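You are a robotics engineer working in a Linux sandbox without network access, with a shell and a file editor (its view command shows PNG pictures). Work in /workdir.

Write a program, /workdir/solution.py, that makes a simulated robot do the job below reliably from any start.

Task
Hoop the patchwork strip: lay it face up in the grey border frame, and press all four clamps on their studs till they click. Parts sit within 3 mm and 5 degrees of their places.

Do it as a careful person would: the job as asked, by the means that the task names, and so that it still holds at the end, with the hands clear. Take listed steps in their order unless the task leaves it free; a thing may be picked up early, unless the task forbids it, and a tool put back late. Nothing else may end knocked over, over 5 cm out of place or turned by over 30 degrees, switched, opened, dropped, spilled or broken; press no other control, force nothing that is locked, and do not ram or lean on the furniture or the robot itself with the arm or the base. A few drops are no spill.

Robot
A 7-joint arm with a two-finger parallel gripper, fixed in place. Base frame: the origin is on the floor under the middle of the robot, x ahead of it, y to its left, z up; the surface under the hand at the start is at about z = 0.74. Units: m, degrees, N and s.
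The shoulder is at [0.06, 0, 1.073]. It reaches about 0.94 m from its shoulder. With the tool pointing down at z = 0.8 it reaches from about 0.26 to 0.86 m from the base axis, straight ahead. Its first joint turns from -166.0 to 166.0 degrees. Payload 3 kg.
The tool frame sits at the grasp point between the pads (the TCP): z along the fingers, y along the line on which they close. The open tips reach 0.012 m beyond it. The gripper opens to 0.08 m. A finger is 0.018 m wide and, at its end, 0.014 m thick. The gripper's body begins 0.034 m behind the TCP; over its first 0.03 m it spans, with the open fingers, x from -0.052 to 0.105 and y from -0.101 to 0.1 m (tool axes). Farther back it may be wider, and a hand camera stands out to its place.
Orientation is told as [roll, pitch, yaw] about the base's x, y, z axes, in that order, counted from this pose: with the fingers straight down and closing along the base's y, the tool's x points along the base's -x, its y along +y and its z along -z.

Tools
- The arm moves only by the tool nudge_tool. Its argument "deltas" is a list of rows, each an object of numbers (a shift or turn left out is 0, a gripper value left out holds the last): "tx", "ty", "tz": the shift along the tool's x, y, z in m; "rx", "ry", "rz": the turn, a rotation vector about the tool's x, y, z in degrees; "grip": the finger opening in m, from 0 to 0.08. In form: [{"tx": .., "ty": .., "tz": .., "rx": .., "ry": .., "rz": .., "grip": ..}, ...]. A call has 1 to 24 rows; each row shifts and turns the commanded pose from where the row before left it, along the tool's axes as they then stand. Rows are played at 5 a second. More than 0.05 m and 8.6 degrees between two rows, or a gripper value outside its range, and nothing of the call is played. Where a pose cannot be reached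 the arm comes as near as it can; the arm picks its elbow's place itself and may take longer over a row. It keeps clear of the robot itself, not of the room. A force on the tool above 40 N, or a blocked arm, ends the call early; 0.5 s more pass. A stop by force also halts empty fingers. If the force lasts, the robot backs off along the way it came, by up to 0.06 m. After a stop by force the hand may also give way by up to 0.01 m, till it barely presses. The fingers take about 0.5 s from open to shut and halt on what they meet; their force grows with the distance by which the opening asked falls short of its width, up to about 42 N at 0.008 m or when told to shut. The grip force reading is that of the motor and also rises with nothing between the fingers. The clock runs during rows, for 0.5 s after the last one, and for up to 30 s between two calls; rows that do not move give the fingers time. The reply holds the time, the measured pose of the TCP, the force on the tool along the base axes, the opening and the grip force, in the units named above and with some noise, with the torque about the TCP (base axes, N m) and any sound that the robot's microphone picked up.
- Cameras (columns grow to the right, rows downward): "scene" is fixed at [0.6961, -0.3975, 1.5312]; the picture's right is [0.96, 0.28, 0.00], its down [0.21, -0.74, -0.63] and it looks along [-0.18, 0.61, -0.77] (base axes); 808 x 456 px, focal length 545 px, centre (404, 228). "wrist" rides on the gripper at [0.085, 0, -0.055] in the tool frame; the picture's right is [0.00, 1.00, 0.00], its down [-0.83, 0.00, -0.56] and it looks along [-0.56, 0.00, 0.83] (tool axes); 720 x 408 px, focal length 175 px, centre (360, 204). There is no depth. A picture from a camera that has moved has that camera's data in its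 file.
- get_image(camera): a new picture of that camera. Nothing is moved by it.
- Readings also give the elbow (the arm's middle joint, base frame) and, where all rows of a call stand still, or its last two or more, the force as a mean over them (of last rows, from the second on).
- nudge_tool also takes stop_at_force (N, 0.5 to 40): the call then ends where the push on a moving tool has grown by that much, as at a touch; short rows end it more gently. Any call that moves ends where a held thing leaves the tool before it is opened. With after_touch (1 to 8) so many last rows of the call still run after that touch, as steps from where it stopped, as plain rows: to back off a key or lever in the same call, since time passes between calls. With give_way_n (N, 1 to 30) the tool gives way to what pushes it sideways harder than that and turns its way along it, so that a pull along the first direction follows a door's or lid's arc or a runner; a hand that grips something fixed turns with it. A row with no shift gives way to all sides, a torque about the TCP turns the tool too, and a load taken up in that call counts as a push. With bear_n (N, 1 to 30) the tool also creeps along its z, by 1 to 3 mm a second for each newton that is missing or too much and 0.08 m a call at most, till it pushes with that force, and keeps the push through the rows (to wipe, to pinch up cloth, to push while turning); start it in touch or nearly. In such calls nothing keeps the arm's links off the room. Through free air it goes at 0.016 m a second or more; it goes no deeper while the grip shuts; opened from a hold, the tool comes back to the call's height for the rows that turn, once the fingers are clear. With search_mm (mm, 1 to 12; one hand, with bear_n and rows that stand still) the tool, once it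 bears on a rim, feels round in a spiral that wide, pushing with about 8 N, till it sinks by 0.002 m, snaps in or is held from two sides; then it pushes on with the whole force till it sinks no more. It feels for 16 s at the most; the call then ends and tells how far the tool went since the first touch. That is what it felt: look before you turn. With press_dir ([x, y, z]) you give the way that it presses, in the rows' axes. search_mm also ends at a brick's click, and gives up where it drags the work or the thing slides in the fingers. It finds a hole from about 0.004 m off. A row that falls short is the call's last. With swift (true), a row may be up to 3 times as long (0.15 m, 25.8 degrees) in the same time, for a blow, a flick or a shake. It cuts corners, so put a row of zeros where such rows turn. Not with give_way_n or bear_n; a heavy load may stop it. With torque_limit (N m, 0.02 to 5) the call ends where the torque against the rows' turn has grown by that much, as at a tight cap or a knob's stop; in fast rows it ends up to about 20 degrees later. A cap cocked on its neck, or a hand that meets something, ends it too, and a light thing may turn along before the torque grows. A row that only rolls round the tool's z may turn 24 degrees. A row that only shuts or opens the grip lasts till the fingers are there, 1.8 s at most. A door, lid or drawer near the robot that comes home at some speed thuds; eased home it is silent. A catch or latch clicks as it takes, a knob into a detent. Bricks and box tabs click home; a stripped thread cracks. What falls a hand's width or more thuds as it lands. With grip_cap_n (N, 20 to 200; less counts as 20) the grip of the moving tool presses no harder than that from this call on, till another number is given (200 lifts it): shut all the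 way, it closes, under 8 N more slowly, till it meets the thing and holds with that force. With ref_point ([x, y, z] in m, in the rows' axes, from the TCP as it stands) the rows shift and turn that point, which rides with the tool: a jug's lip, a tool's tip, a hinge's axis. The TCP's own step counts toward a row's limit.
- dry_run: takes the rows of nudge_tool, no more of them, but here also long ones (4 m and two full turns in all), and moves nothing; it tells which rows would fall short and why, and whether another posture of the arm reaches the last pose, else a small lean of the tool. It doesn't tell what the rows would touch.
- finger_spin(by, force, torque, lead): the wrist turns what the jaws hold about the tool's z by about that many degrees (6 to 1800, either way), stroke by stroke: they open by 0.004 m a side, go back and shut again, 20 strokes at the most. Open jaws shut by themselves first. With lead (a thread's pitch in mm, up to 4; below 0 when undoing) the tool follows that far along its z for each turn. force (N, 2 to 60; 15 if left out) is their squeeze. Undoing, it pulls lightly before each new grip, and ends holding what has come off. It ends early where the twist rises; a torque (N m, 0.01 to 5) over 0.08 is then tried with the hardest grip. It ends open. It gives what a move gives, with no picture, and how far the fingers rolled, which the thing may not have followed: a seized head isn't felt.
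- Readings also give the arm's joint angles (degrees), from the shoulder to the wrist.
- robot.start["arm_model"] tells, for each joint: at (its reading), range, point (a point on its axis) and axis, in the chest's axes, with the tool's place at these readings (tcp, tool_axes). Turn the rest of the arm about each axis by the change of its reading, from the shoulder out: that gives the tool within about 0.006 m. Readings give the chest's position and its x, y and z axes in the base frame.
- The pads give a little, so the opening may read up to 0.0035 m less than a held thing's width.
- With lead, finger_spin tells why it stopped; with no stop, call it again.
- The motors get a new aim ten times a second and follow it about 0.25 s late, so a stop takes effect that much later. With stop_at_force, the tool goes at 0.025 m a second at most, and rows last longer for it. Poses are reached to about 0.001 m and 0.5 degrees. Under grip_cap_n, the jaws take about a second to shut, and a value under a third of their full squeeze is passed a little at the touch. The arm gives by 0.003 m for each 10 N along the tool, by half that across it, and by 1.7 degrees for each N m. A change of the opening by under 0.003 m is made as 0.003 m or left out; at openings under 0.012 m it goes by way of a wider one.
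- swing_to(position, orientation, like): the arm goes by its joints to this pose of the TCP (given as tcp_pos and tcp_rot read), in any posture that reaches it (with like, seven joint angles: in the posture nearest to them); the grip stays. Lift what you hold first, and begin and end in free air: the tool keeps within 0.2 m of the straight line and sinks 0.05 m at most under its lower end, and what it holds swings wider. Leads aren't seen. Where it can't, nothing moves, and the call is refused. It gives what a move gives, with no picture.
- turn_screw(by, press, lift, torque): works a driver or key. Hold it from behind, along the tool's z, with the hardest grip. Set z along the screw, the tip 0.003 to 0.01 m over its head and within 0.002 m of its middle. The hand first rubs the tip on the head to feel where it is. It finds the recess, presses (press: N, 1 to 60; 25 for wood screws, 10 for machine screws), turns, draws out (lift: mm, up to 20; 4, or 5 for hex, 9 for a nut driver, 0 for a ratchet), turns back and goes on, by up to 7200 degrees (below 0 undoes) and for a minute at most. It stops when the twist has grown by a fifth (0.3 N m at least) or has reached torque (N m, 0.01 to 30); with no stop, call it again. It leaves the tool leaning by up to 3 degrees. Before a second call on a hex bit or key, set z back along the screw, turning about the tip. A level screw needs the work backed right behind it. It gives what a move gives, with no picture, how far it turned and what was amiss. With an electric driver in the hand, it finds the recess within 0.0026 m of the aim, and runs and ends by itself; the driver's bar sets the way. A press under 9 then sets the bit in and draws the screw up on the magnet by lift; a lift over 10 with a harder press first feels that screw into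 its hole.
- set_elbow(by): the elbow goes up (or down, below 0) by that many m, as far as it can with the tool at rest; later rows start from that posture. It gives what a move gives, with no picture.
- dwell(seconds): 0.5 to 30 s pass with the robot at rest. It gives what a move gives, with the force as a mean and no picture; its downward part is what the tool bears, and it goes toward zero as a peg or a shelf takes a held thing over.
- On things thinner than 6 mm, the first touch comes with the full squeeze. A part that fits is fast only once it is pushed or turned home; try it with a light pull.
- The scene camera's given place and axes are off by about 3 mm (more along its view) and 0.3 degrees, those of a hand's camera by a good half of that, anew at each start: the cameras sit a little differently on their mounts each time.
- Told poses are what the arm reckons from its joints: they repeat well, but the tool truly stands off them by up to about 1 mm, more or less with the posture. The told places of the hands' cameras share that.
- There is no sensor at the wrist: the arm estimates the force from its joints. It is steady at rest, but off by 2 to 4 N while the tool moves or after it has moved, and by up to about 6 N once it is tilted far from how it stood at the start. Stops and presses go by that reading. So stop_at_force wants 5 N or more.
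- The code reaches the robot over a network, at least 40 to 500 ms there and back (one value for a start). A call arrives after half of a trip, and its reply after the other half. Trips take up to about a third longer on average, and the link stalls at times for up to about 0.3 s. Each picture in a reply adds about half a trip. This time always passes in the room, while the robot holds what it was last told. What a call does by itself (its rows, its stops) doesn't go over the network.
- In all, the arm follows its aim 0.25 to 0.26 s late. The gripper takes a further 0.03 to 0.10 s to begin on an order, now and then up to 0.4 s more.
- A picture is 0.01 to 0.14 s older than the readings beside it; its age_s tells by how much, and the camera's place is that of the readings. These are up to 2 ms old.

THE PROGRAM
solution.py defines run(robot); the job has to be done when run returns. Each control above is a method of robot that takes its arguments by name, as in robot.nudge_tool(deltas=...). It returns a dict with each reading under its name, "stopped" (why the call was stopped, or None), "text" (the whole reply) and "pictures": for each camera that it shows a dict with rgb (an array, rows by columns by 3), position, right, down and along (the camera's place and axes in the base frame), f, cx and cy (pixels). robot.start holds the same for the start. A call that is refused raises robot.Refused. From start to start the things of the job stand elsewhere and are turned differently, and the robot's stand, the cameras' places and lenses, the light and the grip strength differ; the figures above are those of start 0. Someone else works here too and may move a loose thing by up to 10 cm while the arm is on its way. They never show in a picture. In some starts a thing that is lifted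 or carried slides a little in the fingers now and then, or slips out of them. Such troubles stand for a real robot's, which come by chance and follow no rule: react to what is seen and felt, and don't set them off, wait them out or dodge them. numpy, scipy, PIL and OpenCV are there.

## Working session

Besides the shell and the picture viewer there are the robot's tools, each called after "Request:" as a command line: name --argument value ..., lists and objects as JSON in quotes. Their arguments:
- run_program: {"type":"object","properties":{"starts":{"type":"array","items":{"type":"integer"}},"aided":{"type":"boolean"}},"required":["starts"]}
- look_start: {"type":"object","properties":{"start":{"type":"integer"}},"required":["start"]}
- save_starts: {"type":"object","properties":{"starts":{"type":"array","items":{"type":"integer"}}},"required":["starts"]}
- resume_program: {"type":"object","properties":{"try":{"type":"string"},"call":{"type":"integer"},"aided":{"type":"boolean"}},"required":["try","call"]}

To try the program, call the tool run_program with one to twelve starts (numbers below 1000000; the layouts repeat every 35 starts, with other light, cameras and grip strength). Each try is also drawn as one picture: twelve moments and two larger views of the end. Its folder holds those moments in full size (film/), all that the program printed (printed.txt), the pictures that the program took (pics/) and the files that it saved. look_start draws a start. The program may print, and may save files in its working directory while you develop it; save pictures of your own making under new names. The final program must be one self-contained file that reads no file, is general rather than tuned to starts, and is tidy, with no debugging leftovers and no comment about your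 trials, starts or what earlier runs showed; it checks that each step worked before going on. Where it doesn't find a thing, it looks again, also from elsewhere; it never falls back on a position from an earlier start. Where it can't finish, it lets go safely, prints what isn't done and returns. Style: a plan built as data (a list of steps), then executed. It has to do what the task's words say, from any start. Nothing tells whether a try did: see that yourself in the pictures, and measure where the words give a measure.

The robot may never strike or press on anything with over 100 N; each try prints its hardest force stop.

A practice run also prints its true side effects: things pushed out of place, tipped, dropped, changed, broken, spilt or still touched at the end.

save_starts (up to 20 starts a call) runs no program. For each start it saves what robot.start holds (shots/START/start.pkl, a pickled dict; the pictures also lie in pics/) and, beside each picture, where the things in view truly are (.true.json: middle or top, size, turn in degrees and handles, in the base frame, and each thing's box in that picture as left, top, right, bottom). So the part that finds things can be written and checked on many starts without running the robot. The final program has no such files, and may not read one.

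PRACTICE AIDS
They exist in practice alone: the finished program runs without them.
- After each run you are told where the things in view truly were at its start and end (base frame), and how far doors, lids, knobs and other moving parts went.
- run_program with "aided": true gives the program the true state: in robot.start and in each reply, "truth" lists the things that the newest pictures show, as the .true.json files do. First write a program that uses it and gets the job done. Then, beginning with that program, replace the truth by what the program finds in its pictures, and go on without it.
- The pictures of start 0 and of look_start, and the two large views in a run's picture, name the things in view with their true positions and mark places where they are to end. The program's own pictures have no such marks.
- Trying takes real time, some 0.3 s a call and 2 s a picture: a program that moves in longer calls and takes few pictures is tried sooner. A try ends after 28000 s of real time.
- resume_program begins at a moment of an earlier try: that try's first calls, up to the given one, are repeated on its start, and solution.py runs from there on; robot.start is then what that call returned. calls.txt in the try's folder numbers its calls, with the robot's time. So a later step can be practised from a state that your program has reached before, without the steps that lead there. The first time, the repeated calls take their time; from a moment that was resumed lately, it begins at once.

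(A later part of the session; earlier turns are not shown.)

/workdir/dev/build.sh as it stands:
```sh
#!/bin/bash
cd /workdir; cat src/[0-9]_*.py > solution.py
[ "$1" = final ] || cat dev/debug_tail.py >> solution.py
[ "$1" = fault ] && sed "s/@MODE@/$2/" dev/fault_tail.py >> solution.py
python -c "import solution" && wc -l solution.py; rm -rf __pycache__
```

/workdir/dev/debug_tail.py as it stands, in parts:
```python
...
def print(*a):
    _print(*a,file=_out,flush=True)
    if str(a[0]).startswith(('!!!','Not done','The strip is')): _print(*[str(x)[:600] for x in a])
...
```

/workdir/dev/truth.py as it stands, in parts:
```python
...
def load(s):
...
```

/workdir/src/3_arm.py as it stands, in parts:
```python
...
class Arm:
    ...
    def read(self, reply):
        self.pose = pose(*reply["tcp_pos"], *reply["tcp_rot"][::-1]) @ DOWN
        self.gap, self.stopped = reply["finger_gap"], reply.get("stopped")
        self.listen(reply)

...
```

```bash
cd /workdir; cat > dev/t11.py <<'EOF'
import pickle,numpy as np,re,sys,glob
for s in range(35):
    d=pickle.load(open(f'shots/{s}/start.pkl','rb')); print(s,d['joint angles'],d['tcp_pos'],d['tcp_rot'])
EOF
python dev/t11.py; cat > dev/joints.py <<'EOF'
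import re,sys,glob,numpy as np
for f in sorted(glob.glob(f'/workdir/runs/{sys.argv[1]}_*/log.txt')):
    t=open(f).read(); m=re.findall(r'J(\[[^\]]*\])~(-?\d+)',t)
    J=np.array([eval(a) for a,b in m]); r=np.array([float(b) for a,b in m])
    print(f.split('/')[-2],'min',J.min(0),'max',J.max(0),'j7-model',np.percentile(J[:,6]-r,[0,5,50,95,100]).round())
EOF
python dev/joints.py 029
```

```text
0 [4.1, -23.7, 0.5, 149.9, 0.3, 53.9, 4.5] [0.4539, 0.0318, 1.0284] [0.0, 0.0, -0.1]
1 [21.6, -18.4, 1.3, 143.0, 0.5, 55.4, 22.5] [0.4556, 0.1676, 1.0423] [0.0, 0.0, 0.1]
2 [-0.5, -13.3, -7.3, 141.1, -2.1, 52.0, -6.4] [0.5055, -0.0625, 1.0212] [0.0, 0.0, 0.1]
3 [36.9, -17.3, 0.0, 144.6, 0.0, 52.6, 36.8] [0.4023, 0.2578, 1.0249] [0.0, 0.0, 0.1]
4 [75.1, -11.4, 1.2, 136.6, 0.3, 54.8, 76.2] [0.17, 0.4546, 1.0378] [0.0, 0.0, 0.0]
5 [10.1, -19.4, 0.4, 153.1, 0.2, 46.3, 10.3] [0.4486, 0.0718, 0.9857] [0.0, 0.0, 0.0]
6 [39.6, -6.5, 1.0, 133.5, 0.1, 52.9, 40.5] [0.4327, 0.3191, 1.0241] [0.0, -0.1, 0.0]
7 [0.2, -32.0, -0.9, 152.8, -0.5, 59.2, -0.3] [0.4225, -0.0046, 1.0524] [0.0, 0.0, 0.1]
8 [52.7, -0.3, 0.5, 128.5, 0.0, 51.8, 53.2] [0.373, 0.4177, 1.0099] [0.0, 0.0, 0.0]
9 [34.2, -13.4, 0.8, 145.6, 0.3, 47.8, 34.8] [0.4159, 0.2495, 0.9955] [0.0, 0.0, 0.0]
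10 [38.0, -15.7, 0.3, 143.3, 0.1, 52.4, 38.3] [0.4027, 0.2705, 1.0236] [0.0, 0.0, 0.0]
11 [32.6, -15.0, -58.7, 129.6, -14.9, 59.3, -17.5] [0.4952, -0.2392, 1.0546] [0.0, 0.0, 0.0]
12 [-11.6, -39.2, -1.7, 152.5, -1.1, 66.7, -12.4] [0.3882, -0.0781, 1.0863] [0.1, 0.1, -0.1]
13 [23.8, -6.2, 0.2, 136.8, 0.0, 49.4, 23.9] [0.4999, 0.1958, 1.002] [0.0, 0.0, 0.0]
14 [1.2, -9.2, -5.5, 134.6, -1.1, 54.6, -3.7] [0.5387, -0.0374, 1.0362] [0.0, -0.1, 0.1]
15 [6.6, -15.5, 1.6, 138.8, 0.5, 56.7, 7.9] [0.5046, 0.0649, 1.0506] [0.0, 0.0, 0.0]
16 [44.4, -15.8, 0.5, 141.7, 0.2, 54.2, 44.7] [0.3723, 0.3109, 1.0337] [-0.1, 0.1, 0.1]
17 [4.9, -11.9, 0.1, 137.1, 0.0, 54.8, 5.0] [0.523, 0.0403, 1.0384] [0.0, 0.0, -0.1]
18 [-57.5, -3.4, -1.4, 127.2, -0.2, 56.3, -58.8] [0.3263, -0.4426, 1.0414] [0.0, 0.1, -0.1]
19 [0.2, -4.7, 0.5, 135.5, 0.1, 49.2, 0.6] [0.5489, 0.0064, 0.9993] [0.0, 0.0, 0.1]
20 [9.4, -31.5, 0.1, 151.4, 0.1, 60.2, 9.4] [0.4219, 0.0606, 1.0587] [0.0, 0.1, 0.0]
21 [-15.2, -28.9, -1.0, 152.2, -0.6, 56.7, -15.7] [0.419, -0.1041, 1.0404] [0.0, 0.0, 0.0]
22 [7.0, -12.1, 0.2, 133.7, 0.0, 58.5, 7.2] [0.5291, 0.0588, 1.0617] [0.0, 0.0, 0.0]
23 [26.1, -21.2, 0.7, 144.5, 0.3, 56.7, 26.6] [0.4317, 0.1885, 1.0486] [0.0, 0.0, 0.0]
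24 [70.1, -5.7, 1.4, 129.7, 0.2, 56.0, 71.3] [0.2191, 0.4774, 1.0427] [0.0, 0.0, 0.1]
25 [6.5, -32.8, 1.0, 153.4, 0.6, 59.4, 7.0] [0.4154, 0.0474, 1.0515] [0.0, 0.0, 0.1]
26 [48.5, -2.7, 1.1, 127.1, 0.1, 55.6, 49.5] [0.3961, 0.3955, 1.0366] [0.0, 0.1, 0.1]
27 [36.4, -15.7, 0.1, 143.4, 0.0, 52.3, 36.4] [0.4106, 0.2594, 1.0232] [0.0, 0.0, 0.1]
28 [58.2, -4.3, 2.3, 136.0, 0.2, 48.3, 60.4] [0.3001, 0.425, 0.9932] [0.0, 0.0, 0.0]
29 [8.0, -31.3, 0.5, 147.4, 0.3, 63.9, 8.2] [0.4312, 0.0559, 1.084] [0.0, 0.0, 0.1]
30 [-6.6, -24.1, -17.7, 153.6, -9.3, 50.0, -16.9] [0.4118, -0.1562, 1.0013] [0.1, 0.1, 0.1]
31 [51.0, -1.3, 0.7, 128.0, 0.0, 53.3, 51.7] [0.3823, 0.4088, 1.0206] [0.0, 0.0, 0.0]
32 [54.8, -17.5, -3.2, 137.5, -1.0, 60.1, 52.3] [0.3377, 0.3481, 1.0719] [0.0, 0.1, 0.0]
33 [-7.3, -25.5, -12.4, 155.3, -6.9, 49.8, -14.1] [0.4144, -0.1245, 1.001] [0.0, 0.0, 0.0]
34 [75.4, -12.0, 0.7, 134.3, 0.2, 57.8, 75.9] [0.1734, 0.458, 1.057] [0.0, 0.0, 0.1]
029_start39 min [ -41   24  -20   42 -104   13 -163] max [ 73  88  81 131  16 121  95] j7-model [-18.  -7.  32.  85.  90.]
029_start46 min [ -87   14  -68   57   -8    9 -191] max [ 23  78   7 149  92 106  52] j7-model [-85. -44. -16.   7.  10.]
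029_start53 min [  46  -87 -158   41  -98   18 -139] max [165 -23 -89 143  16 118 120] j7-model [-3.  9. 45. 77. 83.]
029_start57 min [ -78    5  -44   41  -90    9 -181] max [ 40  81  66 145  54 110  97] j7-model [-45. -17.   6.  35.  64.]
```

```bash
cd /workdir; dev/build.sh; mkdir -p old/src_030; cp src/*.py old/src_030/
```

```text
1449 solution.py
```

Request:
run_program --starts '[73,74,75,76,77,78,79,80,81,88]'

```text
start 73: the program ran to its end; ended at 208 s after 107 calls; force stops 0; side effects: none; picture: runs/030_start73/film.png
truly, at the start (base frame, m): patchwork strip middle [0.753, 0.087, 0.766], turned -90.0 degrees; long frame clamp middle [0.784, 0.307, 0.747], turned 167.0 degrees; long frame clamp middle [0.584, -0.108, 0.747], turned 69.0 degrees; short frame clamp middle [0.603, 0.225, 0.747], turned 93.0 degrees; short frame clamp middle [0.696, -0.099, 0.747], turned 70.0 degrees; border frame middle [0.613, 0.087, 0.758], turned -90.0 degrees; thumb nut middle [0.58, -0.243, 0.762], turned -90.0 degrees; number ring middle [0.632, -0.243, 0.76], turned -90.0 degrees
truly, at the end (base frame, m): patchwork strip middle [0.614, 0.086, 0.756], turned -90.0 degrees; long frame clamp middle [0.58, 0.086, 0.765], turned 90.0 degrees; long frame clamp middle [0.648, 0.086, 0.765], turned 90.0 degrees; short frame clamp middle [0.614, 0.173, 0.765], turned 90.0 degrees; short frame clamp middle [0.614, 0.0, 0.765], turned 89.0 degrees; border frame middle [0.614, 0.086, 0.758], turned -90.0 degrees; number ring middle [0.632, -0.243, 0.76], turned -90.0 degrees; thumb nut middle [0.58, -0.243, 0.762], turned -90.0 degrees; tension spring middle [0.684, -0.243, 0.766], turned -90.0 degrees; parts board middle [0.658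, -0.243, 0.752], turned 0.0 degrees; spring cup middle [0.736, -0.243, 0.76], turned -90.0 degrees; tensioner block middle [0.648, -0.383, 0.788], turned -90.0 degrees
!!! clicks 4 pops 0 searches 2 smooth 0 aside 1 drag 0 tip-press 0 turned 0
The strip is hooped.

start 74: the program ran to its end; ended at 239 s after 117 calls; force stops 0; side effects: none; picture: runs/030_start74/film.png
truly, at the start (base frame, m): patchwork strip middle [0.753, 0.337, 0.766], turned -90.0 degrees; long frame clamp middle [0.707, 0.589, 0.747], turned 178.0 degrees; long frame clamp middle [0.576, 0.123, 0.747], turned -160.0 degrees; short frame clamp middle [0.421, 0.383, 0.747], turned 63.0 degrees; short frame clamp middle [0.752, 0.18, 0.747], turned 18.0 degrees
truly, at the end (base frame, m): patchwork strip middle [0.613, 0.337, 0.756], turned -90.0 degrees; long frame clamp middle [0.579, 0.337, 0.765], turned 90.0 degrees; long frame clamp middle [0.647, 0.337, 0.765], turned -90.0 degrees; short frame clamp middle [0.613, 0.423, 0.765], turned 90.0 degrees; short frame clamp middle [0.614, 0.25, 0.765], turned 90.0 degrees; border frame middle [0.613, 0.337, 0.758], turned -90.0 degrees; number ring middle [0.632, 0.007, 0.76], turned -90.0 degrees; thumb nut middle [0.58, 0.007, 0.762], turned -90.0 degrees; tension spring middle [0.684, 0.007, 0.766], turned -90.0 degrees; parts board middle [0.658, 0.007, 0.752], turned 0.0 degrees; spring cup middle [0.736, 0.007, 0.76], turned -90.0 degrees; tensioner block middle [0.648, -0.133, 0.788], turned -90.0 degrees
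!!! clicks 4 pops 0 searches 2 smooth 0 aside 1 drag 0 tip-press 1 turned 0
The strip is hooped.

start 75: the program ran to its end; ended at 211 s after 114 calls; force stops 0; side effects: none; picture: runs/030_start75/film.png
truly, at the start (base frame, m): patchwork strip middle [0.753, 0.087, 0.766], turned -90.0 degrees; long frame clamp middle [0.715, -0.12, 0.747], turned 148.0 degrees; long frame clamp middle [0.497, 0.03, 0.747], turned 100.0 degrees; short frame clamp middle [0.835, 0.071, 0.747], turned 95.0 degrees; short frame clamp middle [0.812, 0.288, 0.747], turned -175.0 degrees; thumb nut middle [0.58, -0.243, 0.762], turned -90.0 degrees; number ring middle [0.632, -0.243, 0.76], turned -90.0 degrees; tension spring middle [0.684, -0.243, 0.766], turned -90.0 degrees; parts board middle [0.658, -0.243, 0.752], turned 0.0 degrees; spring cup middle [0.736, -0.243, 0.76], turned -90.0 degrees; tensioner block middle [0.648, -0.383, 0.788], turned -90.0 degrees; border frame middle [0.613, 0.087, 0.758], turned -90.0 degrees; rusty disc middle [0.758, -0.393, 0.742], turned -90.0 degrees
truly, at the end (base frame, m): patchwork strip middle [0.613, 0.087, 0.756], turned -90.0 degrees; long frame clamp middle [0.58, 0.087, 0.765], turned 90.0 degrees; long frame clamp middle [0.648, 0.087, 0.765], turned 90.0 degrees; short frame clamp middle [0.613, 0.174, 0.765], turned 90.0 degrees; short frame clamp middle [0.614, 0.001, 0.765], turned -90.0 degrees; border frame middle [0.614, 0.087, 0.758], turned -90.0 degrees; number ring middle [0.632, -0.243, 0.76], turned -90.0 degrees; thumb nut middle [0.58, -0.243, 0.762], turned -90.0 degrees; tension spring middle [0.684, -0.243, 0.766], turned -90.0 degrees; parts board middle [0.658, -0.243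, 0.752], turned 0.0 degrees; spring cup middle [0.736, -0.243, 0.76], turned -90.0 degrees; tensioner block middle [0.648, -0.383, 0.788], turned -90.0 degrees
!!!!! 78.1 the arm was stopped: stopped in row 4: the held thing left the tool; the commanded pose is now the measured one
!!! clicks 4 pops 0 searches 1 smooth 2 aside 0 drag 0 tip-press 0 turned 0
The strip is hooped.

start 76: the program ran to its end; ended at 507 s after 241 calls; force stops 3, the hardest at 43 N; side effects: none; picture: runs/030_start76/film.png
truly, at the start (base frame, m): patchwork strip middle [0.753, 0.287, 0.766], turned -90.0 degrees; long frame clamp middle [0.73, 0.479, 0.747], turned 132.0 degrees; long frame clamp middle [0.643, 0.063, 0.747], turned 154.0 degrees; short frame clamp middle [0.463, 0.377, 0.747], turned 113.0 degrees; short frame clamp middle [0.848, 0.106, 0.747], turned -142.0 degrees; thumb nut middle [0.58, -0.043, 0.762], turned -90.0 degrees; number ring middle [0.632, -0.043, 0.76], turned -90.0 degrees; tensioner block middle [0.648, -0.183, 0.788], turned -90.0 degrees; parts board middle [0.658, -0.043, 0.752], turned 0.0 degrees; tension spring middle [0.684, -0.043, 0.766], turned -90.0 degrees; spring cup middle [0.736, -0.043, 0.76], turned -90.0 degrees; scrap tray middle [0.598, -0.333, 0.749], turned -90.0 degrees; rusty disc middle [0.758, -0.193, 0.742], turned -90.0 degrees; spare disc holder middle [0.718, -0.323, 0.752], turned -90.0 degrees
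truly, at the end (base frame, m): patchwork strip middle [0.614, 0.287, 0.756], turned -90.0 degrees; long frame clamp middle [0.678, 0.274, 0.763], turned 41.0 degrees; long frame clamp middle [0.557, 0.282, 0.764], turned 123.0 degrees; short frame clamp middle [0.613, 0.382, 0.77], turned 93.0 degrees; border frame middle [0.614, 0.288, 0.758], turned -90.0 degrees; tension spring middle [0.684, -0.043, 0.766], turned -90.0 degrees; number ring middle [0.632, -0.043, 0.76], turned -90.0 degrees; thumb nut middle [0.58, -0.043, 0.762], turned -90.0 degrees; parts board middle [0.658, -0.043, 0.752], turned 0.0 degrees; spring cup middle [0.736, -0.043, 0.76], turned -90.0 degrees
!!!!! 173.0 the short clamp is not on its studs
!!!!! 184.7 the fingers met something on the way to the short clamp
!!!!! 195.7 the fingers met something on the way to the short clamp
!!!!! 206.4 the fingers met something on the way to the short clamp
!!!!! 217.7 the fingers met something on the way to the short clamp
!!!!! 229.1 the fingers met something on the way to the short clamp
!!!!! 240.8 the fingers met something on the way to the short clamp
!!!!! 253.9 the fingers met something on the way to the short clamp
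!!!!! 265.4 the fingers met something on the way to the short clamp
!!!!! 277.3 the fingers met something on the way to the short clamp
!!!!! 288.8 the fingers met something on the way to the short clamp
!!!!! 300.3 the fingers met something on the way to the short clamp
!!!!! 311.5 the fingers met something on the way to the short clamp
!!!!! 323.0 the fingers met something on the way to the short clamp
!!!!! 335.9 the fingers met something on the way to the short clamp
!!!!! 347.9 the fingers met something on the way to the short clamp
!!!!! 375.8 a clamp has popped off and won't click again
!!!!! 400.2 a clamp has popped off and won't click again
!!!!! 425.1 a clamp has popped off and won't click again
!!!!! 449.2 a clamp has popped off and won't click again
!!!!! 473.5 a clamp has popped off and won't click again
!!!!! 480.4 the fingertips missed the long clamp
!!!!! 489.3 the fingertips missed the long clamp
!!!!! 499.7 the fingertips missed the long clamp
!!! clicks 2 pops 2 searches 1 smooth 0 aside 1 drag 0 tip-press 13 turned 0
Not done: press on the left short clamp; press on the right short clamp; see that all clamps hold

start 77: the program ran to its end; ended at 249 s after 124 calls; force stops 0; side effects: none; picture: runs/030_start77/film.png
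truly, at the start (base frame, m): patchwork strip middle [0.753, 0.187, 0.766], turned -90.0 degrees; long frame clamp middle [0.874, 0.274, 0.747], turned -26.0 degrees; long frame clamp middle [0.512, 0.079, 0.747], turned -108.0 degrees; short frame clamp middle [0.472, 0.237, 0.747], turned 160.0 degrees; short frame clamp middle [0.844, 0.023, 0.747], turned -9.0 degrees; thumb nut middle [0.58, -0.143, 0.762], turned -90.0 degrees; number ring middle [0.632, -0.143, 0.76], turned -90.0 degrees; parts board middle [0.658, -0.143, 0.752], turned 0.0 degrees; tension spring middle [0.684, -0.143, 0.766], turned -90.0 degrees; tensioner block middle [0.648, -0.283, 0.788], turned -90.0 degrees; spring cup middle [0.736, -0.143, 0.76], turned -90.0 degrees
truly, at the end (base frame, m): patchwork strip middle [0.614, 0.188, 0.756], turned -90.0 degrees; long frame clamp middle [0.58, 0.188, 0.765], turned -90.0 degrees; long frame clamp middle [0.648, 0.188, 0.765], turned -90.0 degrees; short frame clamp middle [0.613, 0.274, 0.765], turned 90.0 degrees; short frame clamp middle [0.614, 0.101, 0.765], turned 92.0 degrees; border frame middle [0.614, 0.188, 0.758], turned -90.0 degrees; number ring middle [0.632, -0.143, 0.76], turned -90.0 degrees; thumb nut middle [0.58, -0.143, 0.762], turned -90.0 degrees; tension spring middle [0.684, -0.143, 0.766], turned -90.0 degrees; parts board middle [0.658, -0.143, 0.752], turned 0.0 degrees; spring cup middle [0.736, -0.143, 0.76], turned -90.0 degrees; tensioner block middle [0.648, -0.283, 0.788], turned -90.0 degrees
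!!! clicks 4 pops 0 searches 1 smooth 0 aside 2 drag 0 tip-press 0 turned 0
The strip is hooped.

start 78: the program ran to its end; ended at 211 s after 116 calls; force stops 0; side effects: none; picture: runs/030_start78/film.png
truly, at the start (base frame, m): patchwork strip middle [0.753, 0.287, 0.766], turned -90.0 degrees; long frame clamp middle [0.512, 0.453, 0.747], turned -156.0 degrees; long frame clamp middle [0.523, 0.109, 0.747], turned 8.0 degrees; short frame clamp middle [0.504, 0.198, 0.747], turned 39.0 degrees; short frame clamp middle [0.625, 0.077, 0.747], turned 170.0 degrees; thumb nut middle [0.58, -0.043, 0.762], turned -90.0 degrees; number ring middle [0.632, -0.043, 0.76], turned -90.0 degrees; tension spring middle [0.684, -0.043, 0.766], turned -90.0 degrees; parts board middle [0.658, -0.043, 0.752], turned 0.0 degrees; tensioner block middle [0.648, -0.183, 0.788], turned -90.0 degrees; spring cup middle [0.736, -0.043, 0.76], turned -90.0 degrees
truly, at the end (base frame, m): patchwork strip middle [0.613, 0.288, 0.756], turned -90.0 degrees; long frame clamp middle [0.647, 0.288, 0.765], turned -90.0 degrees; long frame clamp middle [0.579, 0.288, 0.765], turned 90.0 degrees; short frame clamp middle [0.613, 0.374, 0.765], turned 90.0 degrees; short frame clamp middle [0.614, 0.201, 0.765], turned -89.0 degrees; border frame middle [0.613, 0.288, 0.758], turned -90.0 degrees; number ring middle [0.632, -0.043, 0.76], turned -90.0 degrees; thumb nut middle [0.58, -0.043, 0.762], turned -90.0 degrees; tension spring middle [0.684, -0.043, 0.766], turned -90.0 degrees; parts board middle [0.658, -0.043, 0.752], turned 0.0 degrees; spring cup middle [0.736, -0.043, 0.76], turned -90.0 degrees; tensioner block middle [0.648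, -0.183, 0.788], turned -90.0 degrees
!!!!! 104.2 the arm was stopped: stopped in row 5: the held thing left the tool; the commanded pose is now the measured one
!!! clicks 4 pops 0 searches 2 smooth 0 aside 1 drag 0 tip-press 0 turned 0
The strip is hooped.

start 79: the program ran to its end; ended at 193 s after 106 calls; force stops 0; side effects: none; picture: runs/030_start79/film.png
truly, at the start (base frame, m): patchwork strip middle [0.753, 0.187, 0.766], turned -90.0 degrees; long frame clamp middle [0.877, 0.109, 0.747], turned -59.0 degrees; long frame clamp middle [0.647, -0.028, 0.747], turned 81.0 degrees; short frame clamp middle [0.503, 0.285, 0.747], turned -127.0 degrees; short frame clamp middle [0.596, 0.427, 0.747], turned 130.0 degrees
truly, at the end (base frame, m): patchwork strip middle [0.614, 0.186, 0.756], turned -90.0 degrees; long frame clamp middle [0.58, 0.186, 0.765], turned -90.0 degrees; long frame clamp middle [0.648, 0.186, 0.765], turned 90.0 degrees; short frame clamp middle [0.614, 0.273, 0.765], turned -90.0 degrees; short frame clamp middle [0.614, 0.1, 0.765], turned 91.0 degrees; border frame middle [0.614, 0.186, 0.758], turned -90.0 degrees; number ring middle [0.632, -0.143, 0.76], turned -90.0 degrees; thumb nut middle [0.58, -0.143, 0.762], turned -90.0 degrees; tension spring middle [0.684, -0.143, 0.766], turned -90.0 degrees; parts board middle [0.658, -0.143, 0.752], turned 0.0 degrees; spring cup middle [0.736, -0.143, 0.76], turned -90.0 degrees; tensioner block middle [0.648, -0.283, 0.788], turned -90.0 degrees
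!!! clicks 4 pops 0 searches 2 smooth 0 aside 1 drag 0 tip-press 0 turned 0
The strip is hooped.

start 80: the program ran to its end; ended at 211 s after 121 calls; force stops 0; side effects: none; picture: runs/030_start80/film.png
truly, at the start (base frame, m): patchwork strip middle [0.753, 0.187, 0.766], turned -90.0 degrees; long frame clamp middle [0.694, 0.345, 0.747], turned -2.0 degrees; long frame clamp middle [0.875, 0.122, 0.747], turned 178.0 degrees; short frame clamp middle [0.675, 0.431, 0.747], turned 83.0 degrees; short frame clamp middle [0.653, 0.04, 0.747], turned 129.0 degrees; border frame middle [0.613, 0.187, 0.758], turned -90.0 degrees
truly, at the end (base frame, m): patchwork strip middle [0.614, 0.188, 0.756], turned -90.0 degrees; long frame clamp middle [0.648, 0.187, 0.765], turned -90.0 degrees; long frame clamp middle [0.58, 0.187, 0.765], turned -90.0 degrees; short frame clamp middle [0.614, 0.101, 0.765], turned 90.0 degrees; short frame clamp middle [0.614, 0.274, 0.765], turned 90.0 degrees; border frame middle [0.614, 0.187, 0.758], turned -90.0 degrees; number ring middle [0.632, -0.143, 0.76], turned -90.0 degrees; thumb nut middle [0.58, -0.143, 0.762], turned -90.0 degrees; tension spring middle [0.684, -0.143, 0.766], turned -90.0 degrees; parts board middle [0.658, -0.143, 0.752], turned 0.0 degrees; spring cup middle [0.736, -0.143, 0.76], turned -90.0 degrees; tensioner block middle [0.648, -0.283, 0.788], turned -90.0 degrees
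!!! clicks 4 pops 0 searches 0 smooth 0 aside 2 drag 0 tip-press 0 turned 0
The strip is hooped.

start 81: the program ran to its end; ended at 224 s after 102 calls; force stops 0; side effects: none; picture: runs/030_start81/film.png
truly, at the start (base frame, m): patchwork strip middle [0.382, -0.683, 0.766], turned -135.0 degrees; long frame clamp middle [0.538, -0.577, 0.747], turned 162.0 degrees; long frame clamp middle [0.164, -0.801, 0.747], turned -81.0 degrees; short frame clamp middle [0.207, -0.41, 0.747], turned 170.0 degrees; short frame clamp middle [0.095, -0.716, 0.747], turned -58.0 degrees; border frame middle [0.283, -0.584, 0.758], turned -135.0 degrees
truly, at the end (base frame, m): patchwork strip middle [0.283, -0.585, 0.756], turned -135.0 degrees; long frame clamp middle [0.259, -0.561, 0.765], turned -135.0 degrees; long frame clamp middle [0.307, -0.609, 0.765], turned -135.0 degrees; short frame clamp middle [0.344, -0.523, 0.765], turned 45.0 degrees; short frame clamp middle [0.222, -0.646, 0.765], turned 44.0 degrees; border frame middle [0.283, -0.585, 0.758], turned -135.0 degrees; number ring middle [0.063, -0.831, 0.76], turned -135.0 degrees; thumb nut middle [0.026, -0.794, 0.762], turned -135.0 degrees; tension spring middle [0.1, -0.868, 0.766], turned -135.0 degrees; parts board middle [0.081, -0.849, 0.752], turned -45.0 degrees; spring cup middle [0.136, -0.904, 0.76], turned -135.0 degrees; tensioner block middle [-0.025, -0.941, 0.788], turned -135.0 degrees
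!!! clicks 4 pops 0 searches 1 smooth 1 aside 0 drag 0 tip-press 0 turned 0
The strip is hooped.

start 88: the program ran to its end; ended at 206 s after 107 calls; force stops 1, the hardest at 40 N; side effects: none; picture: runs/030_start88/film.png
truly, at the start (base frame, m): patchwork strip middle [0.753, -0.113, 0.766], turned -90.0 degrees; long frame clamp middle [0.846, 0.076, 0.747], turned 83.0 degrees; long frame clamp middle [0.741, -0.309, 0.747], turned 70.0 degrees; short frame clamp middle [0.529, 0.041, 0.747], turned 137.0 degrees; short frame clamp middle [0.672, -0.264, 0.747], turned -95.0 degrees; border frame middle [0.613, -0.113, 0.758], turned -90.0 degrees
truly, at the end (base frame, m): patchwork strip middle [0.613, -0.114, 0.756], turned -90.0 degrees; long frame clamp middle [0.579, -0.113, 0.765], turned 89.0 degrees; long frame clamp middle [0.647, -0.114, 0.765], turned 90.0 degrees; short frame clamp middle [0.612, -0.2, 0.765], turned 89.0 degrees; short frame clamp middle [0.614, -0.027, 0.765], turned -91.0 degrees; border frame middle [0.613, -0.113, 0.758], turned -91.0 degrees; number ring middle [0.632, -0.443, 0.76], turned -90.0 degrees; thumb nut middle [0.58, -0.443, 0.762], turned -90.0 degrees; tension spring middle [0.684, -0.443, 0.766], turned -90.0 degrees; parts board middle [0.658, -0.443, 0.752], turned 0.0 degrees; spring cup middle [0.736, -0.443, 0.76], turned -90.0 degrees; tensioner block middle [0.648, -0.583, 0.788], turned -90.0 degrees
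!!!!! 106.6 the arm was stopped: stopped in row 5: the held thing left the tool; the commanded pose is now the measured one
!!! clicks 4 pops 0 searches 2 smooth 1 aside 0 drag 0 tip-press 0 turned 0
The strip is hooped.
```

```bash
cd /workdir; python dev/joints.py 030; grep -v 'search\|judged' runs/030_start76/log.txt | awk '/===== press on the left/{p=1} p' | head -52 | cut -c1-260; grep -n 'pop\|snap' runs/030_start76/log.txt | cut -c1-300
```

```text
030_start73 min [ -20   12  -20   47  -33   22 -141] max [ 27  73  37 132  23  61  92] j7-model [-16. -12.   0.  14.  22.]
030_start74 min [  -3   22  -16   45  -44   20 -147] max [ 57  78  29 131  17  58  23] j7-model [-12.  -9.   2.  15.  16.]
030_start75 min [ -18   13  -53   52  -12   19 -176] max [ 63  72  19 147  56  62  75] j7-model [-43. -35. -23.   8.   8.]
030_start76 min [ -24   27   -4   49  -36   22 -128] max [ 40  76  33 126  -2  56  46] j7-model [-3. -3. 12. 19. 23.]
030_start77 min [ -42   18   -5   43  -71   15 -154] max [ 32  80  54 145   6  61 100] j7-model [-4. -3. 17. 30. 31.]
030_start78 min [ -30   18    6   70  -45   14 -143] max [ 32  62  52 142  -9  56  34] j7-model [ 6.  8. 18. 29. 30.]
030_start79 min [ -22   16  -14   46  -34   20 -165] max [ 29  75  32 131  13  52  12] j7-model [-10.  -8.   3.  18.  19.]
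030_start80 min [  -8   13   -7   44  -29   17 -135] max [ 36  76  27 137   6  52  42] j7-model [-3. -3.  5. 22. 29.]
030_start81 min [ -97   15  -25   57  -29   11 -136] max [-43  70  23 148  27  56  64] j7-model [-22. -20.  -3.  14.  22.]
030_start88 min [ -37   17   -5   43  -28   14 -163] max [  1  76  33 142   4  66 -15] j7-model [-3. -2.  7. 12. 20.]
===== press on the left short clamp
   grasp c0.0 room6.0 off0 z3.0 lean0 sl0 w22/34 stretch 0.492
140.0 hover/travel/move/follow n11  [0.4789, 0.3828, 0.8105] [0.3, -0.1, 21.3] e[0.2, 0.2, 0.5]/0.3 F[1.7, 0.8, 0.5] g0.0299/0.0 J[33, 28, 9, 123, -8, 29, 27]~21 
141.4 bring/approach/hover/grip n2 [200] [0.4789, 0.3828, 0.8105] [0.3, -0.1, 21.3] e[0.2, 0.2, 0.5]/0.3 F[1.6, 0.8, 0.5] g0.0341/0.0 J[33, 28, 9, 123, -8, 29, 27]~21 
   MEASURED short clamp (-90.4,-149.9,-11.3) y113.5 t0.0
   grasp c0.0 room5.7 off0 z3.0 lean0 sl0 w22/34 stretch 0.477
143.8 hover/travel/move/follow n3  [0.4633, 0.378, 0.8104] [0.3, -0.1, 23.6] e[0.6, 0.6, 0.7]/0.3 F[2.2, 1.4, 2.4] g0.0341/0.0 J[33, 27, 9, 126, -9, 28, 25]~19 
149.0 bring/pick/lower/follow n22 [8] [0.4627, 0.3782, 0.7553] [0.3, -0.1, 23.6] e[-0.1, 0.8, 0.6]/0.3 F[-1.1, 2.0, 0.2] g0.0341/0.1 J[35, 34, 7, 124, -10, 22, 27]~19 
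150.4 clamp/bring/pick/grip n2 [60] [0.4627, 0.3783, 0.7553] [0.3, -0.1, 23.6] e[-0.1, 0.9, 0.6]/0.3 F[-1.0, 1.8, 0.6] g0.0209/44.7 J[35, 34, 7, 124, -10, 22, 27]~19 
152.4 pick/rise/move/follow n6  [0.4633, 0.3772, 0.794] [0.3, -0.1, 23.6] e[0.5, -0.2, 0.3]/0.3 F[1.1, 0.9, -0.8] g0.0209/44.8 J[33, 29, 9, 126, -9, 26, 26]~19 
   pic19 clamp/bring/pick/measure_held short clamp (463.6,377.6,785.2) y23.8 t0.3 sup 0.98 moved [0.8, 0.2, -0.2, -0.1, -0.3, 0.2]
155.0 line_up/travel/move/follow n6  [0.6124, 0.3749, 0.794] [0.2, 0.4, -0.4] e[0.1, -0.1, 0.2]/0.3 F[0.3, 0.6, 1.8] g0.0209/44.9 J[31, 43, 3, 98, -3, 39, 36]~34 
   pic20 clamp/bring/line_up/measure_held short clamp (613.5,374.9,784.9) y-0.5 t0.7 sup 0.98 moved [0.8, -0.1, -0.3, -0.2, -0.9, -0.1]
   pic20 clamp/bring/line_up/measure_frame frame (613.3,288.0,758.5) y-89.8 t0.1 sup 0.90 moved [-0.6, 0.5, 0.5, -0.0, -0.1, -0.0]
157.3 bring/line_up/move/follow n4  [0.6122, 0.3749, 0.7875] [0.5, 0.8, 0.2] e[0.2, -0.2, 0.9]/0.5 F[0.8, 0.7, 2.1] g0.0209/45.0 J[31, 44, 4, 98, -3, 39, 35]~33 
160.9 clamp/set_on_studs/lower/follow n21 [16] [0.613, 0.3752, 0.7809] [0.4, 0.8, 0.0] e[1.0, 0.1, 18.3]/0.5 F[-1.0, 1.5, 1.9] g0.0209/45.3 J[31, 45, 4, 97, -3, 38, 36]~33 TOUCH14
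163.6 set_on_studs/feel_for_fit/bear/follow n6 [12, 4] [0.6125, 0.3752, 0.7749] [0.6, 0.8, 0.4] e[0.5, 0.1, -6.0]/0.5 F[-0.5, 0.5, 2.7] g0.0209/44.8 J[31, 45, 4, 97, -3, 38, 35]~32 the tool went since the first touch: [-0.0001, -0.0002, -0.0058] | stopped in r
167.1 set_on_studs/press/lower/follow n22 [33] [0.6133, 0.3753, 0.7747] [0.6, 0.8, 0.4] e[0.8, 0.1, 28.4]/0.0 F[-1.6, -0.7, 6.4] g0.0209/45.2 J[31, 45, 4, 97, -3, 38, 35]~32 TOUCH14
169.2 clamp/set_on_studs/release/grip n2 [200] [0.6136, 0.3749, 0.7787] [0.4, 0.8, 0.3] e[1.1, -0.3, 4.0]/0.2 F[-0.5, -1.2, 12.0] g0.0306/0.8 J[31, 45, 4, 97, -3, 38, 35]~33 heard: pop, pop
171.5 release/rise/move/follow n7  [0.6129, 0.3755, 0.8188] [0.6, 0.9, 0.3] e[0.4, 0.3, -0.9]/0.1 F[0.0, -0.2, -0.3] g0.0304/0.1 J[30, 40, 4, 99, -2, 42, 35]~32 
173.0 inspect/travel/move/follow n3  [0.6134, 0.3748, 0.8297] [0.0, 0.1, 0.3] e[0.4, -0.2, -0.8]/0.2 F[-0.6, 0.7, -0.7] g0.0304/0.1 J[31, 39, 4, 99, -3, 42, 36]~34 
   pic21 clamp/inspect short clamp (614.7,376.5,766.4) y0.8 t7.2 sup 0.98 moved [1.7, 1.4, 0.9, -6.3, -3.5, 0.4]
   pic21 clamp/inspect/measure_frame frame (613.7,288.0,758.2) y-89.7 t0.1 sup 0.95 moved [-0.6, 0.9, 0.2, -0.1, -0.1, 0.1]
   INSPECT short clamp [1.4, 1.45, 1.11, -6.26, -3.51, 0.3]
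!!!!! 173.0 the short clamp is not on its studs
press on the left short clamp: the short clamp is not on its studs
   grasp c0.0 room5.7 off0 z3.0 lean0 sl0 w22/34 stretch 0.592
175.5 hover/travel/move/follow n5  [0.6145, 0.3776, 0.8291] [-6.4, -3.6, 0.8] e[0.3, 0.3, -0.2]/0.2 F[1.4, 0.8, 1.1] g0.0304/0.0 J[36, 40, -1, 98, -10, 44, 42]~44 
176.7 bring/approach/hover/grip n2 [200] [0.6145, 0.3776, 0.8291] [-6.4, -3.6, 0.8] e[0.3, 0.3, -0.2]/0.2 F[1.4, 0.8, 1.1] g0.0343/0.0 J[36, 40, -1, 98, -10, 44, 42]~44 
   MEASURED short clamp (-88.1,1.5,9.3) y90.7 t10.8
   grasp c0.0 room5.5 off0 z3.0 lean0 sl0 w22/34 stretch 0.600
180.4 hover/travel/move/follow n3  [0.614, 0.3771, 0.8295] [-10.5, -3.2, 1.0] e[0.4, 0.1, -0.7]/0.3 F[-0.1, 2.1, 3.2] g0.0343/0.0 J[39, 41, -3, 95, -12, 48, 44]~46 
184.7 bring/pick/lower/follow n22 [8] [0.6137, 0.3779, 0.7857] [-10.5, -3.2, 1.0] e[0.1, 0.9, 10.5]/0.3 F[-1.2, 1.1, 3.8] g0.0343/0.5 J[39, 46, -3, 94, -12, 45, 45]~48 TOUCH17
!!!!! 184.7 the fingers met something on the way to the short clamp
press on the left short clamp: the fingers met something on the way to the short clamp
186.9 recover/rise/move/follow n7  [0.6137, 0.3776, 0.8253] [-10.5, -3.2, 1.0] e[0.1, 0.6, -0.4]/0.3 F[0.5, 1.4, 0.4] g0.0343/0.0 J[39, 41, -3, 95, -12, 48, 44]~46 
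   grasp c0.0 room5.5 off0 z3.0 lean0 sl0 w22/34 stretch 0.600
188.4 hover/travel/move/follow n3  [0.6136, 0.3775, 0.8292] [-10.5, -3.2, 1.0] e[-0.0, 0.5, -1.0]/0.3 F[0.7, 0.3, 0.8] g0.0343/0.0 J[39, 41, -3, 95, -12, 48, 44]~46 
   MEASURED short clamp (-88.3,1.3,10.1) y90.6 t11.3
   grasp c0.0 room5.4 off0 z3.0 lean0 sl0 w22/34 stretch 0.603
191.9 hover/travel/move/follow n3  [0.6137, 0.3776, 0.83] [-10.9, -2.9, 0.6] e[0.2, 0.4, -0.9]/0.1 F[1.5, 0.0, 0.1] g0.0343/0.1 J[39, 41, -3, 94, -12, 49, 44]~47 
195.7 bring/pick/lower/follow n21 [8] [0.6139, 0.3777, 0.786] [-10.9, -2.9, 0.6] e[0.4, 0.5, 10.1]/0.1 F[0.4, 1.0, 4.6] g0.0343/0.3 J[39, 46, -3, 93, -12, 46, 45]~48 TOUCH15
!!!!! 195.7 the fingers met something on the way to the short clamp
press on the left short clamp: the fingers met something on the way to the short clamp
198.0 recover/rise/move/follow n7  [0.6137, 0.3775, 0.8252] [-10.9, -2.9, 0.6] e[0.2, 0.3, -0.8]/0.1 F[1.6, 0.9, -0.6] g0.0343/0.0 J[39, 42, -3, 94, -12, 49, 44]~47 
   grasp c0.0 room5.4 off0 z3.0 lean0 sl0 w22/34 stretch 0.603
199.5 hover/travel/move/follow n3  [0.614, 0.3774, 0.8303] [-10.9, -2.9, 0.6] e[0.5, 0.2, -0.6]/0.1 F[-0.4, 2.1, 1.5] g0.0343/0.1 J[39, 41, -3, 94, -12, 49, 44]~47 
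   MEASURED short clamp (-88.4,1.2,10.0) y-89.2 t9.7
   grasp c0.0 room5.5 off0 z3.0 lean0 sl0 w22/34 stretch 0.599
203.1 hover/travel/move/follow n3  [0.6141, 0.3772, 0.83] [-9.4, -3.0, 0.9] e[0.7, 0.0, -0.9]/0.2 F[0.0, 0.1, 0.4] g0.0343/0.1 J[38, 40, -2, 96, -11, 48, 43]~45 
206.4 bring/pick/lower/follow n21 [8] [0.6133, 0.3774, 0.787] [-9.4, -3.0, 0.9] e[-0.1, 0.3, 11.1]/0.2 F[-0.3, 0.4, 5.7] g0.0343/0.0 J[38, 45, -2, 95, -11, 44, 44]~46 TOUCH12
!!!!! 206.4 the fingers met something on the way to the short clamp
80:94.5 set_on_studs/press/lower/follow n22 [33] [0.6475, 0.2889, 0.7727] [-0.2, 0.2, 90.1] e[-0.2, 0.4, 27.3]/0.6 F[-0.6, 0.4, 5.9] g0.0209/45.0 J[10, 46, 18, 100, -21, 37, -51]~-63 heard: snap | TOUCH13
108:131.1 set_on_studs/press/lower/follow n22 [33] [0.5795, 0.2891, 0.7725] [0.2, -0.2, 90.2] e[0.6, 0.3, 27.2]/0.1 F[-2.1, 0.2, 3.8] g0.0209/44.7 J[11, 38, 18, 115, -21, 30, -47]~-62 heard: snap | TOUCH13
136:169.2 clamp/set_on_studs/release/grip n2 [200] [0.6136, 0.3749, 0.7787] [0.4, 0.8, 0.3] e[1.1, -0.3, 4.0]/0.2 F[-0.5, -1.2, 12.0] g0.0306/0.8 J[31, 45, 4, 97, -3, 38, 35]~33 heard: pop, pop
484:!!!!! 375.8 a clamp has popped off and won't click again
485:see that all clamps hold: a clamp has popped off and won't click again
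499:!!!!! 400.2 a clamp has popped off and won't click again
500:see that all clamps hold: a clamp has popped off and won't click again
514:!!!!! 425.1 a clamp has popped off and won't click again
515:see that all clamps hold: a clamp has popped off and won't click again
528:!!!!! 449.2 a clamp has popped off and won't click again
529:see that all clamps hold: a clamp has popped off and won't click again
542:!!!!! 473.5 a clamp has popped off and won't click again
543:see that all clamps hold: a clamp has popped off and won't click again
566:!!! clicks 2 pops 2 searches 1 smooth 0 aside 1 drag 0 tip-press 13 turned 0
```

View /workdir/runs/030_start76/film.png

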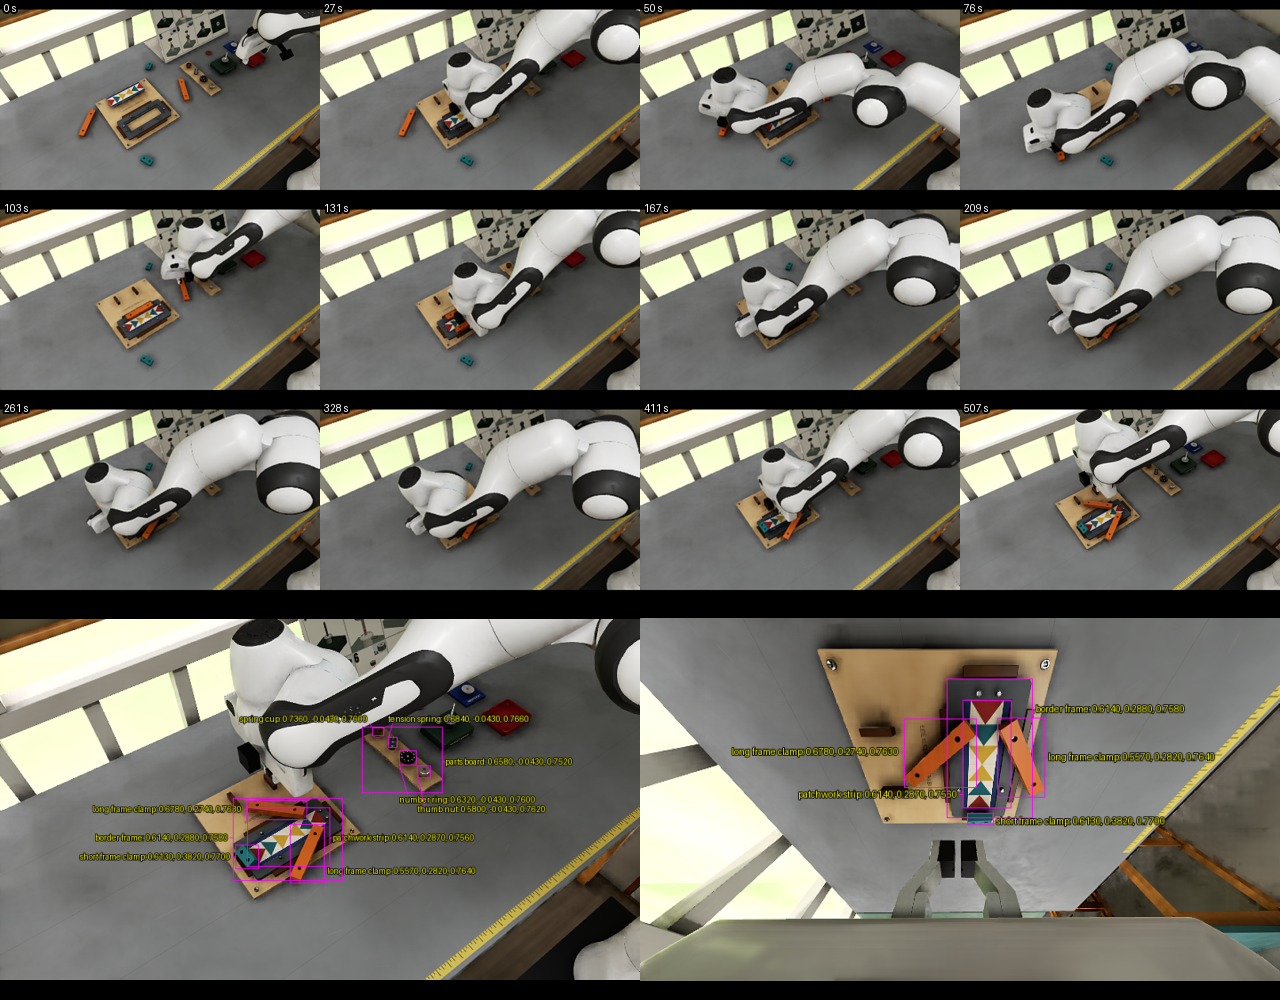

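```bash
cd /workdir; cat dev/ov.py; sed -n 125,138p runs/030_start76/log.txt | cut -c1-400 >/dev/null; python - <<'EOF'
import pickle,cv2,numpy as np
L=pickle.load(open('runs/030_start76/views.pkl','rb'))
ims=[cv2.resize(L[i]['pic']['rgb'][60:330,200:520,::-1],None,fx=2.4,fy=2.4,interpolation=cv2.INTER_CUBIC) for i in (20,21,22,24)]
cv2.imwrite('dev/a.png',np.vstack([np.hstack(ims[:2]),np.hstack(ims[2:])]))
EOF
grep -n '16[0-9]\.\|171\.' runs/030_start76/calls.txt
```

```text
exec(open('/workdir/dev/lib.py').read())
MODELS={'frame':JIG,'strip':STRIP,'long clamp':LONG,'short clamp':SHORT,'long clamp on its side':LONG.shapes[1],'short clamp on its side':SHORT.shapes[1]}
def getview(run,n):
    e=pickle.load(open('/workdir/runs/'+run.replace('.','_start')+'/views.pkl','rb'))[n]
    return e,View(e['pic'],e['correction'],[Box(*b) for b in e['blockers']])
if __name__=='__main__':
    ims=[]
    for a in sys.argv[1:]:
        q=a.split(':'); e,v=getview(q[0],int(q[1]))
        if len(q)>2 and q[2]=='all':
            ims.append(overlay(e['pic'],v,[(MODELS[f[0]],f[3]) for f in e['fits']],2,crop=False))
        else:
            f=e['fits'][int(q[2]) if len(q)>2 else 0]; ims.append(overlay(e['pic'],v,[(MODELS[f[0]],f[3])],8))
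    montage(ims,*((2,800) if 'all' in sys.argv[1] else (4,420)))
80:80 160.9 s nudge_tool
81:81 163.6 s nudge_tool
82:82 167.1 s nudge_tool
83:83 169.2 s nudge_tool
84:84 171.5 s nudge_tool
```

View /workdir/dev/a.png

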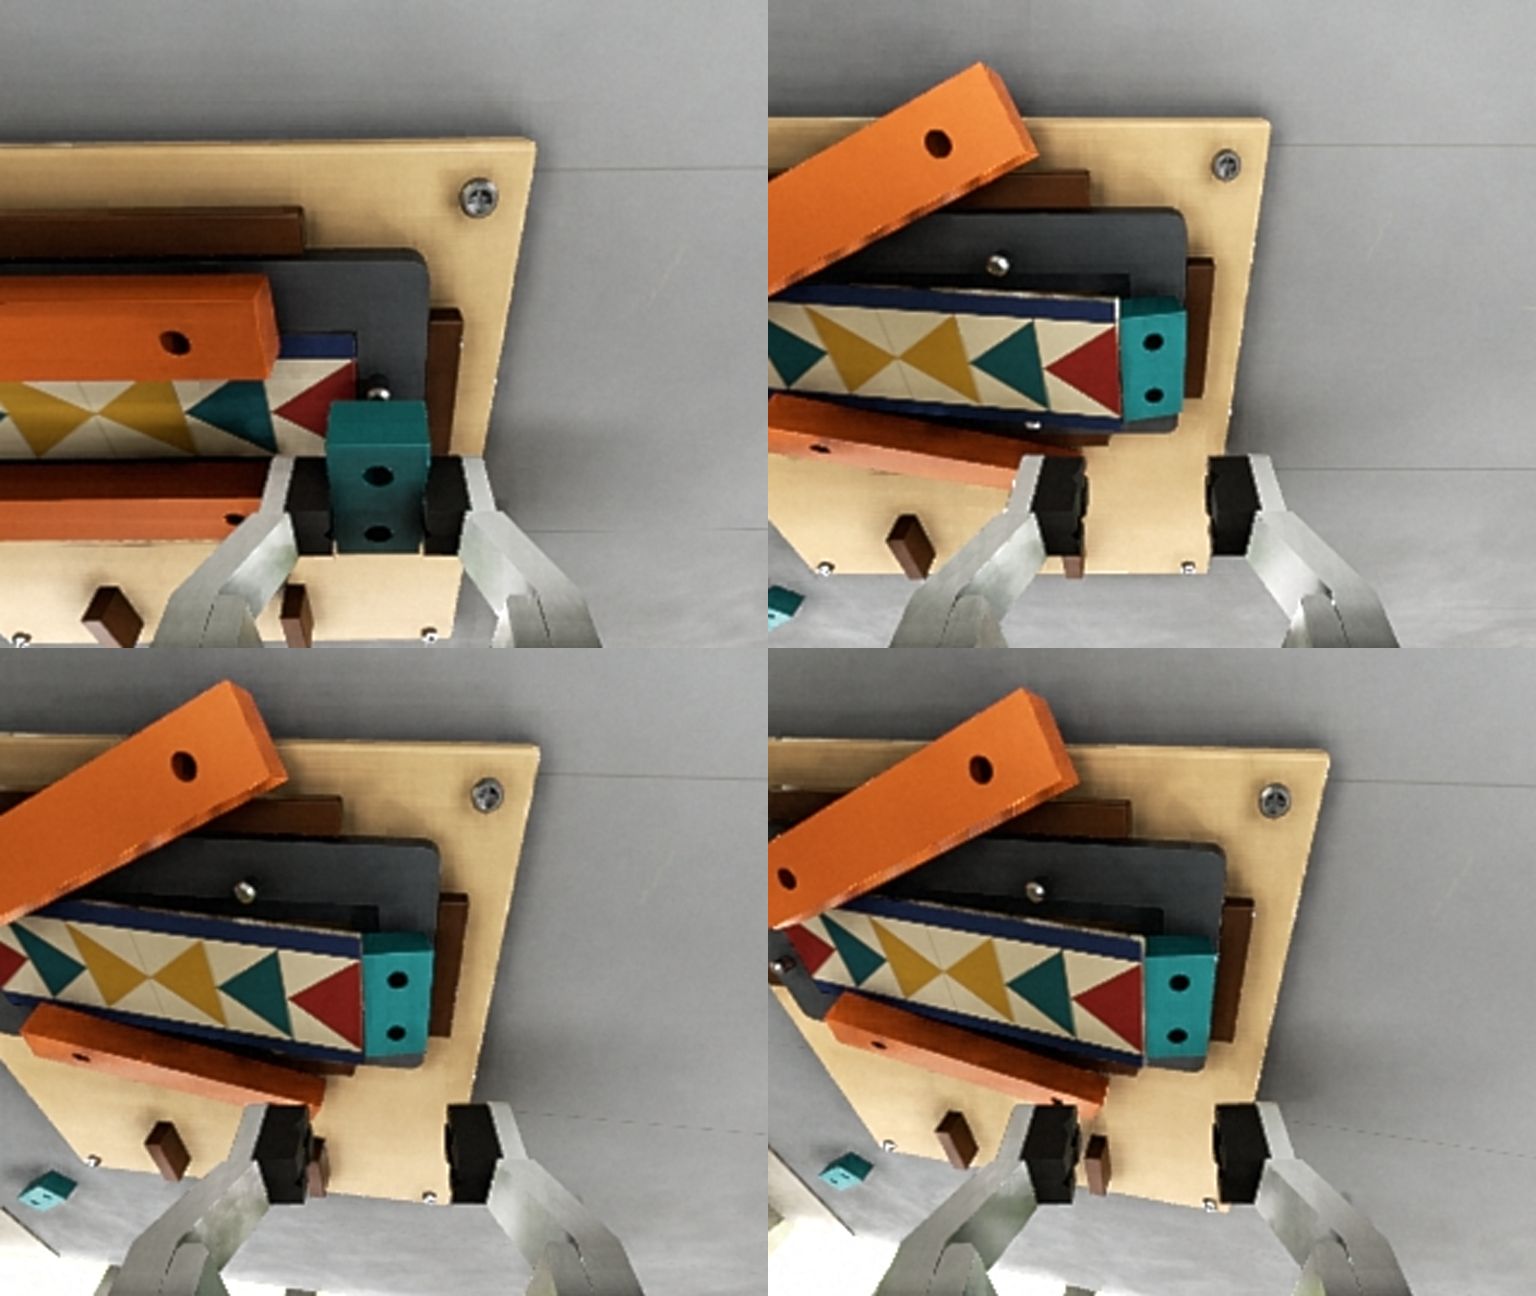

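```bash
cd /workdir; grep -n '' runs/030_start76/log.txt | sed -n '134,136p' | cut -c1-500; cat > solution.py <<'EOF'
def show(r,tag):
    print(tag,r["time_s"],r.get("tcp_pos"),r.get("ft_force"),r.get("finger_gap"),[l for l in r["text"].split("\n") if l.startswith(("heard","stopped"))])
def truth(robot):
    r=robot.get_image(camera="wrist")
    for t in r["truth"]:
        if any(k in str(t) for k in ("clamp","strip","frame")): print("   ",str({k:v for k,v in t.items() if k not in("box","size","handles")})[:200])
def run(robot):
    show(robot.start,"start"); truth(robot)
    show(robot.nudge_tool(deltas=[{},{}]),"wait"); truth(robot)
    show(robot.nudge_tool(deltas=[{"grip":0.030},{}],grip_cap_n=200),"open"); truth(robot)
EOF
```

```text
134:163.6 set_on_studs/feel_for_fit/bear/follow n6 [12, 4] [0.6125, 0.3752, 0.7749] [0.6, 0.8, 0.4] e[0.5, 0.1, -6.0]/0.5 F[-0.5, 0.5, 2.7] g0.0209/44.8 J[31, 45, 4, 97, -3, 38, 35]~32 the tool went since the first touch: [-0.0001, -0.0002, -0.0058] | stopped in row 6: it sank and bears again, or is held from two sides; the commanded pose is now the mea
135:167.1 set_on_studs/press/lower/follow n22 [33] [0.6133, 0.3753, 0.7747] [0.6, 0.8, 0.4] e[0.8, 0.1, 28.4]/0.0 F[-1.6, -0.7, 6.4] g0.0209/45.2 J[31, 45, 4, 97, -3, 38, 35]~32 TOUCH14
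136:169.2 clamp/set_on_studs/release/grip n2 [200] [0.6136, 0.3749, 0.7787] [0.4, 0.8, 0.3] e[1.1, -0.3, 4.0]/0.2 F[-0.5, -1.2, 12.0] g0.0306/0.8 J[31, 45, 4, 97, -3, 38, 35]~33 heard: pop, pop
```

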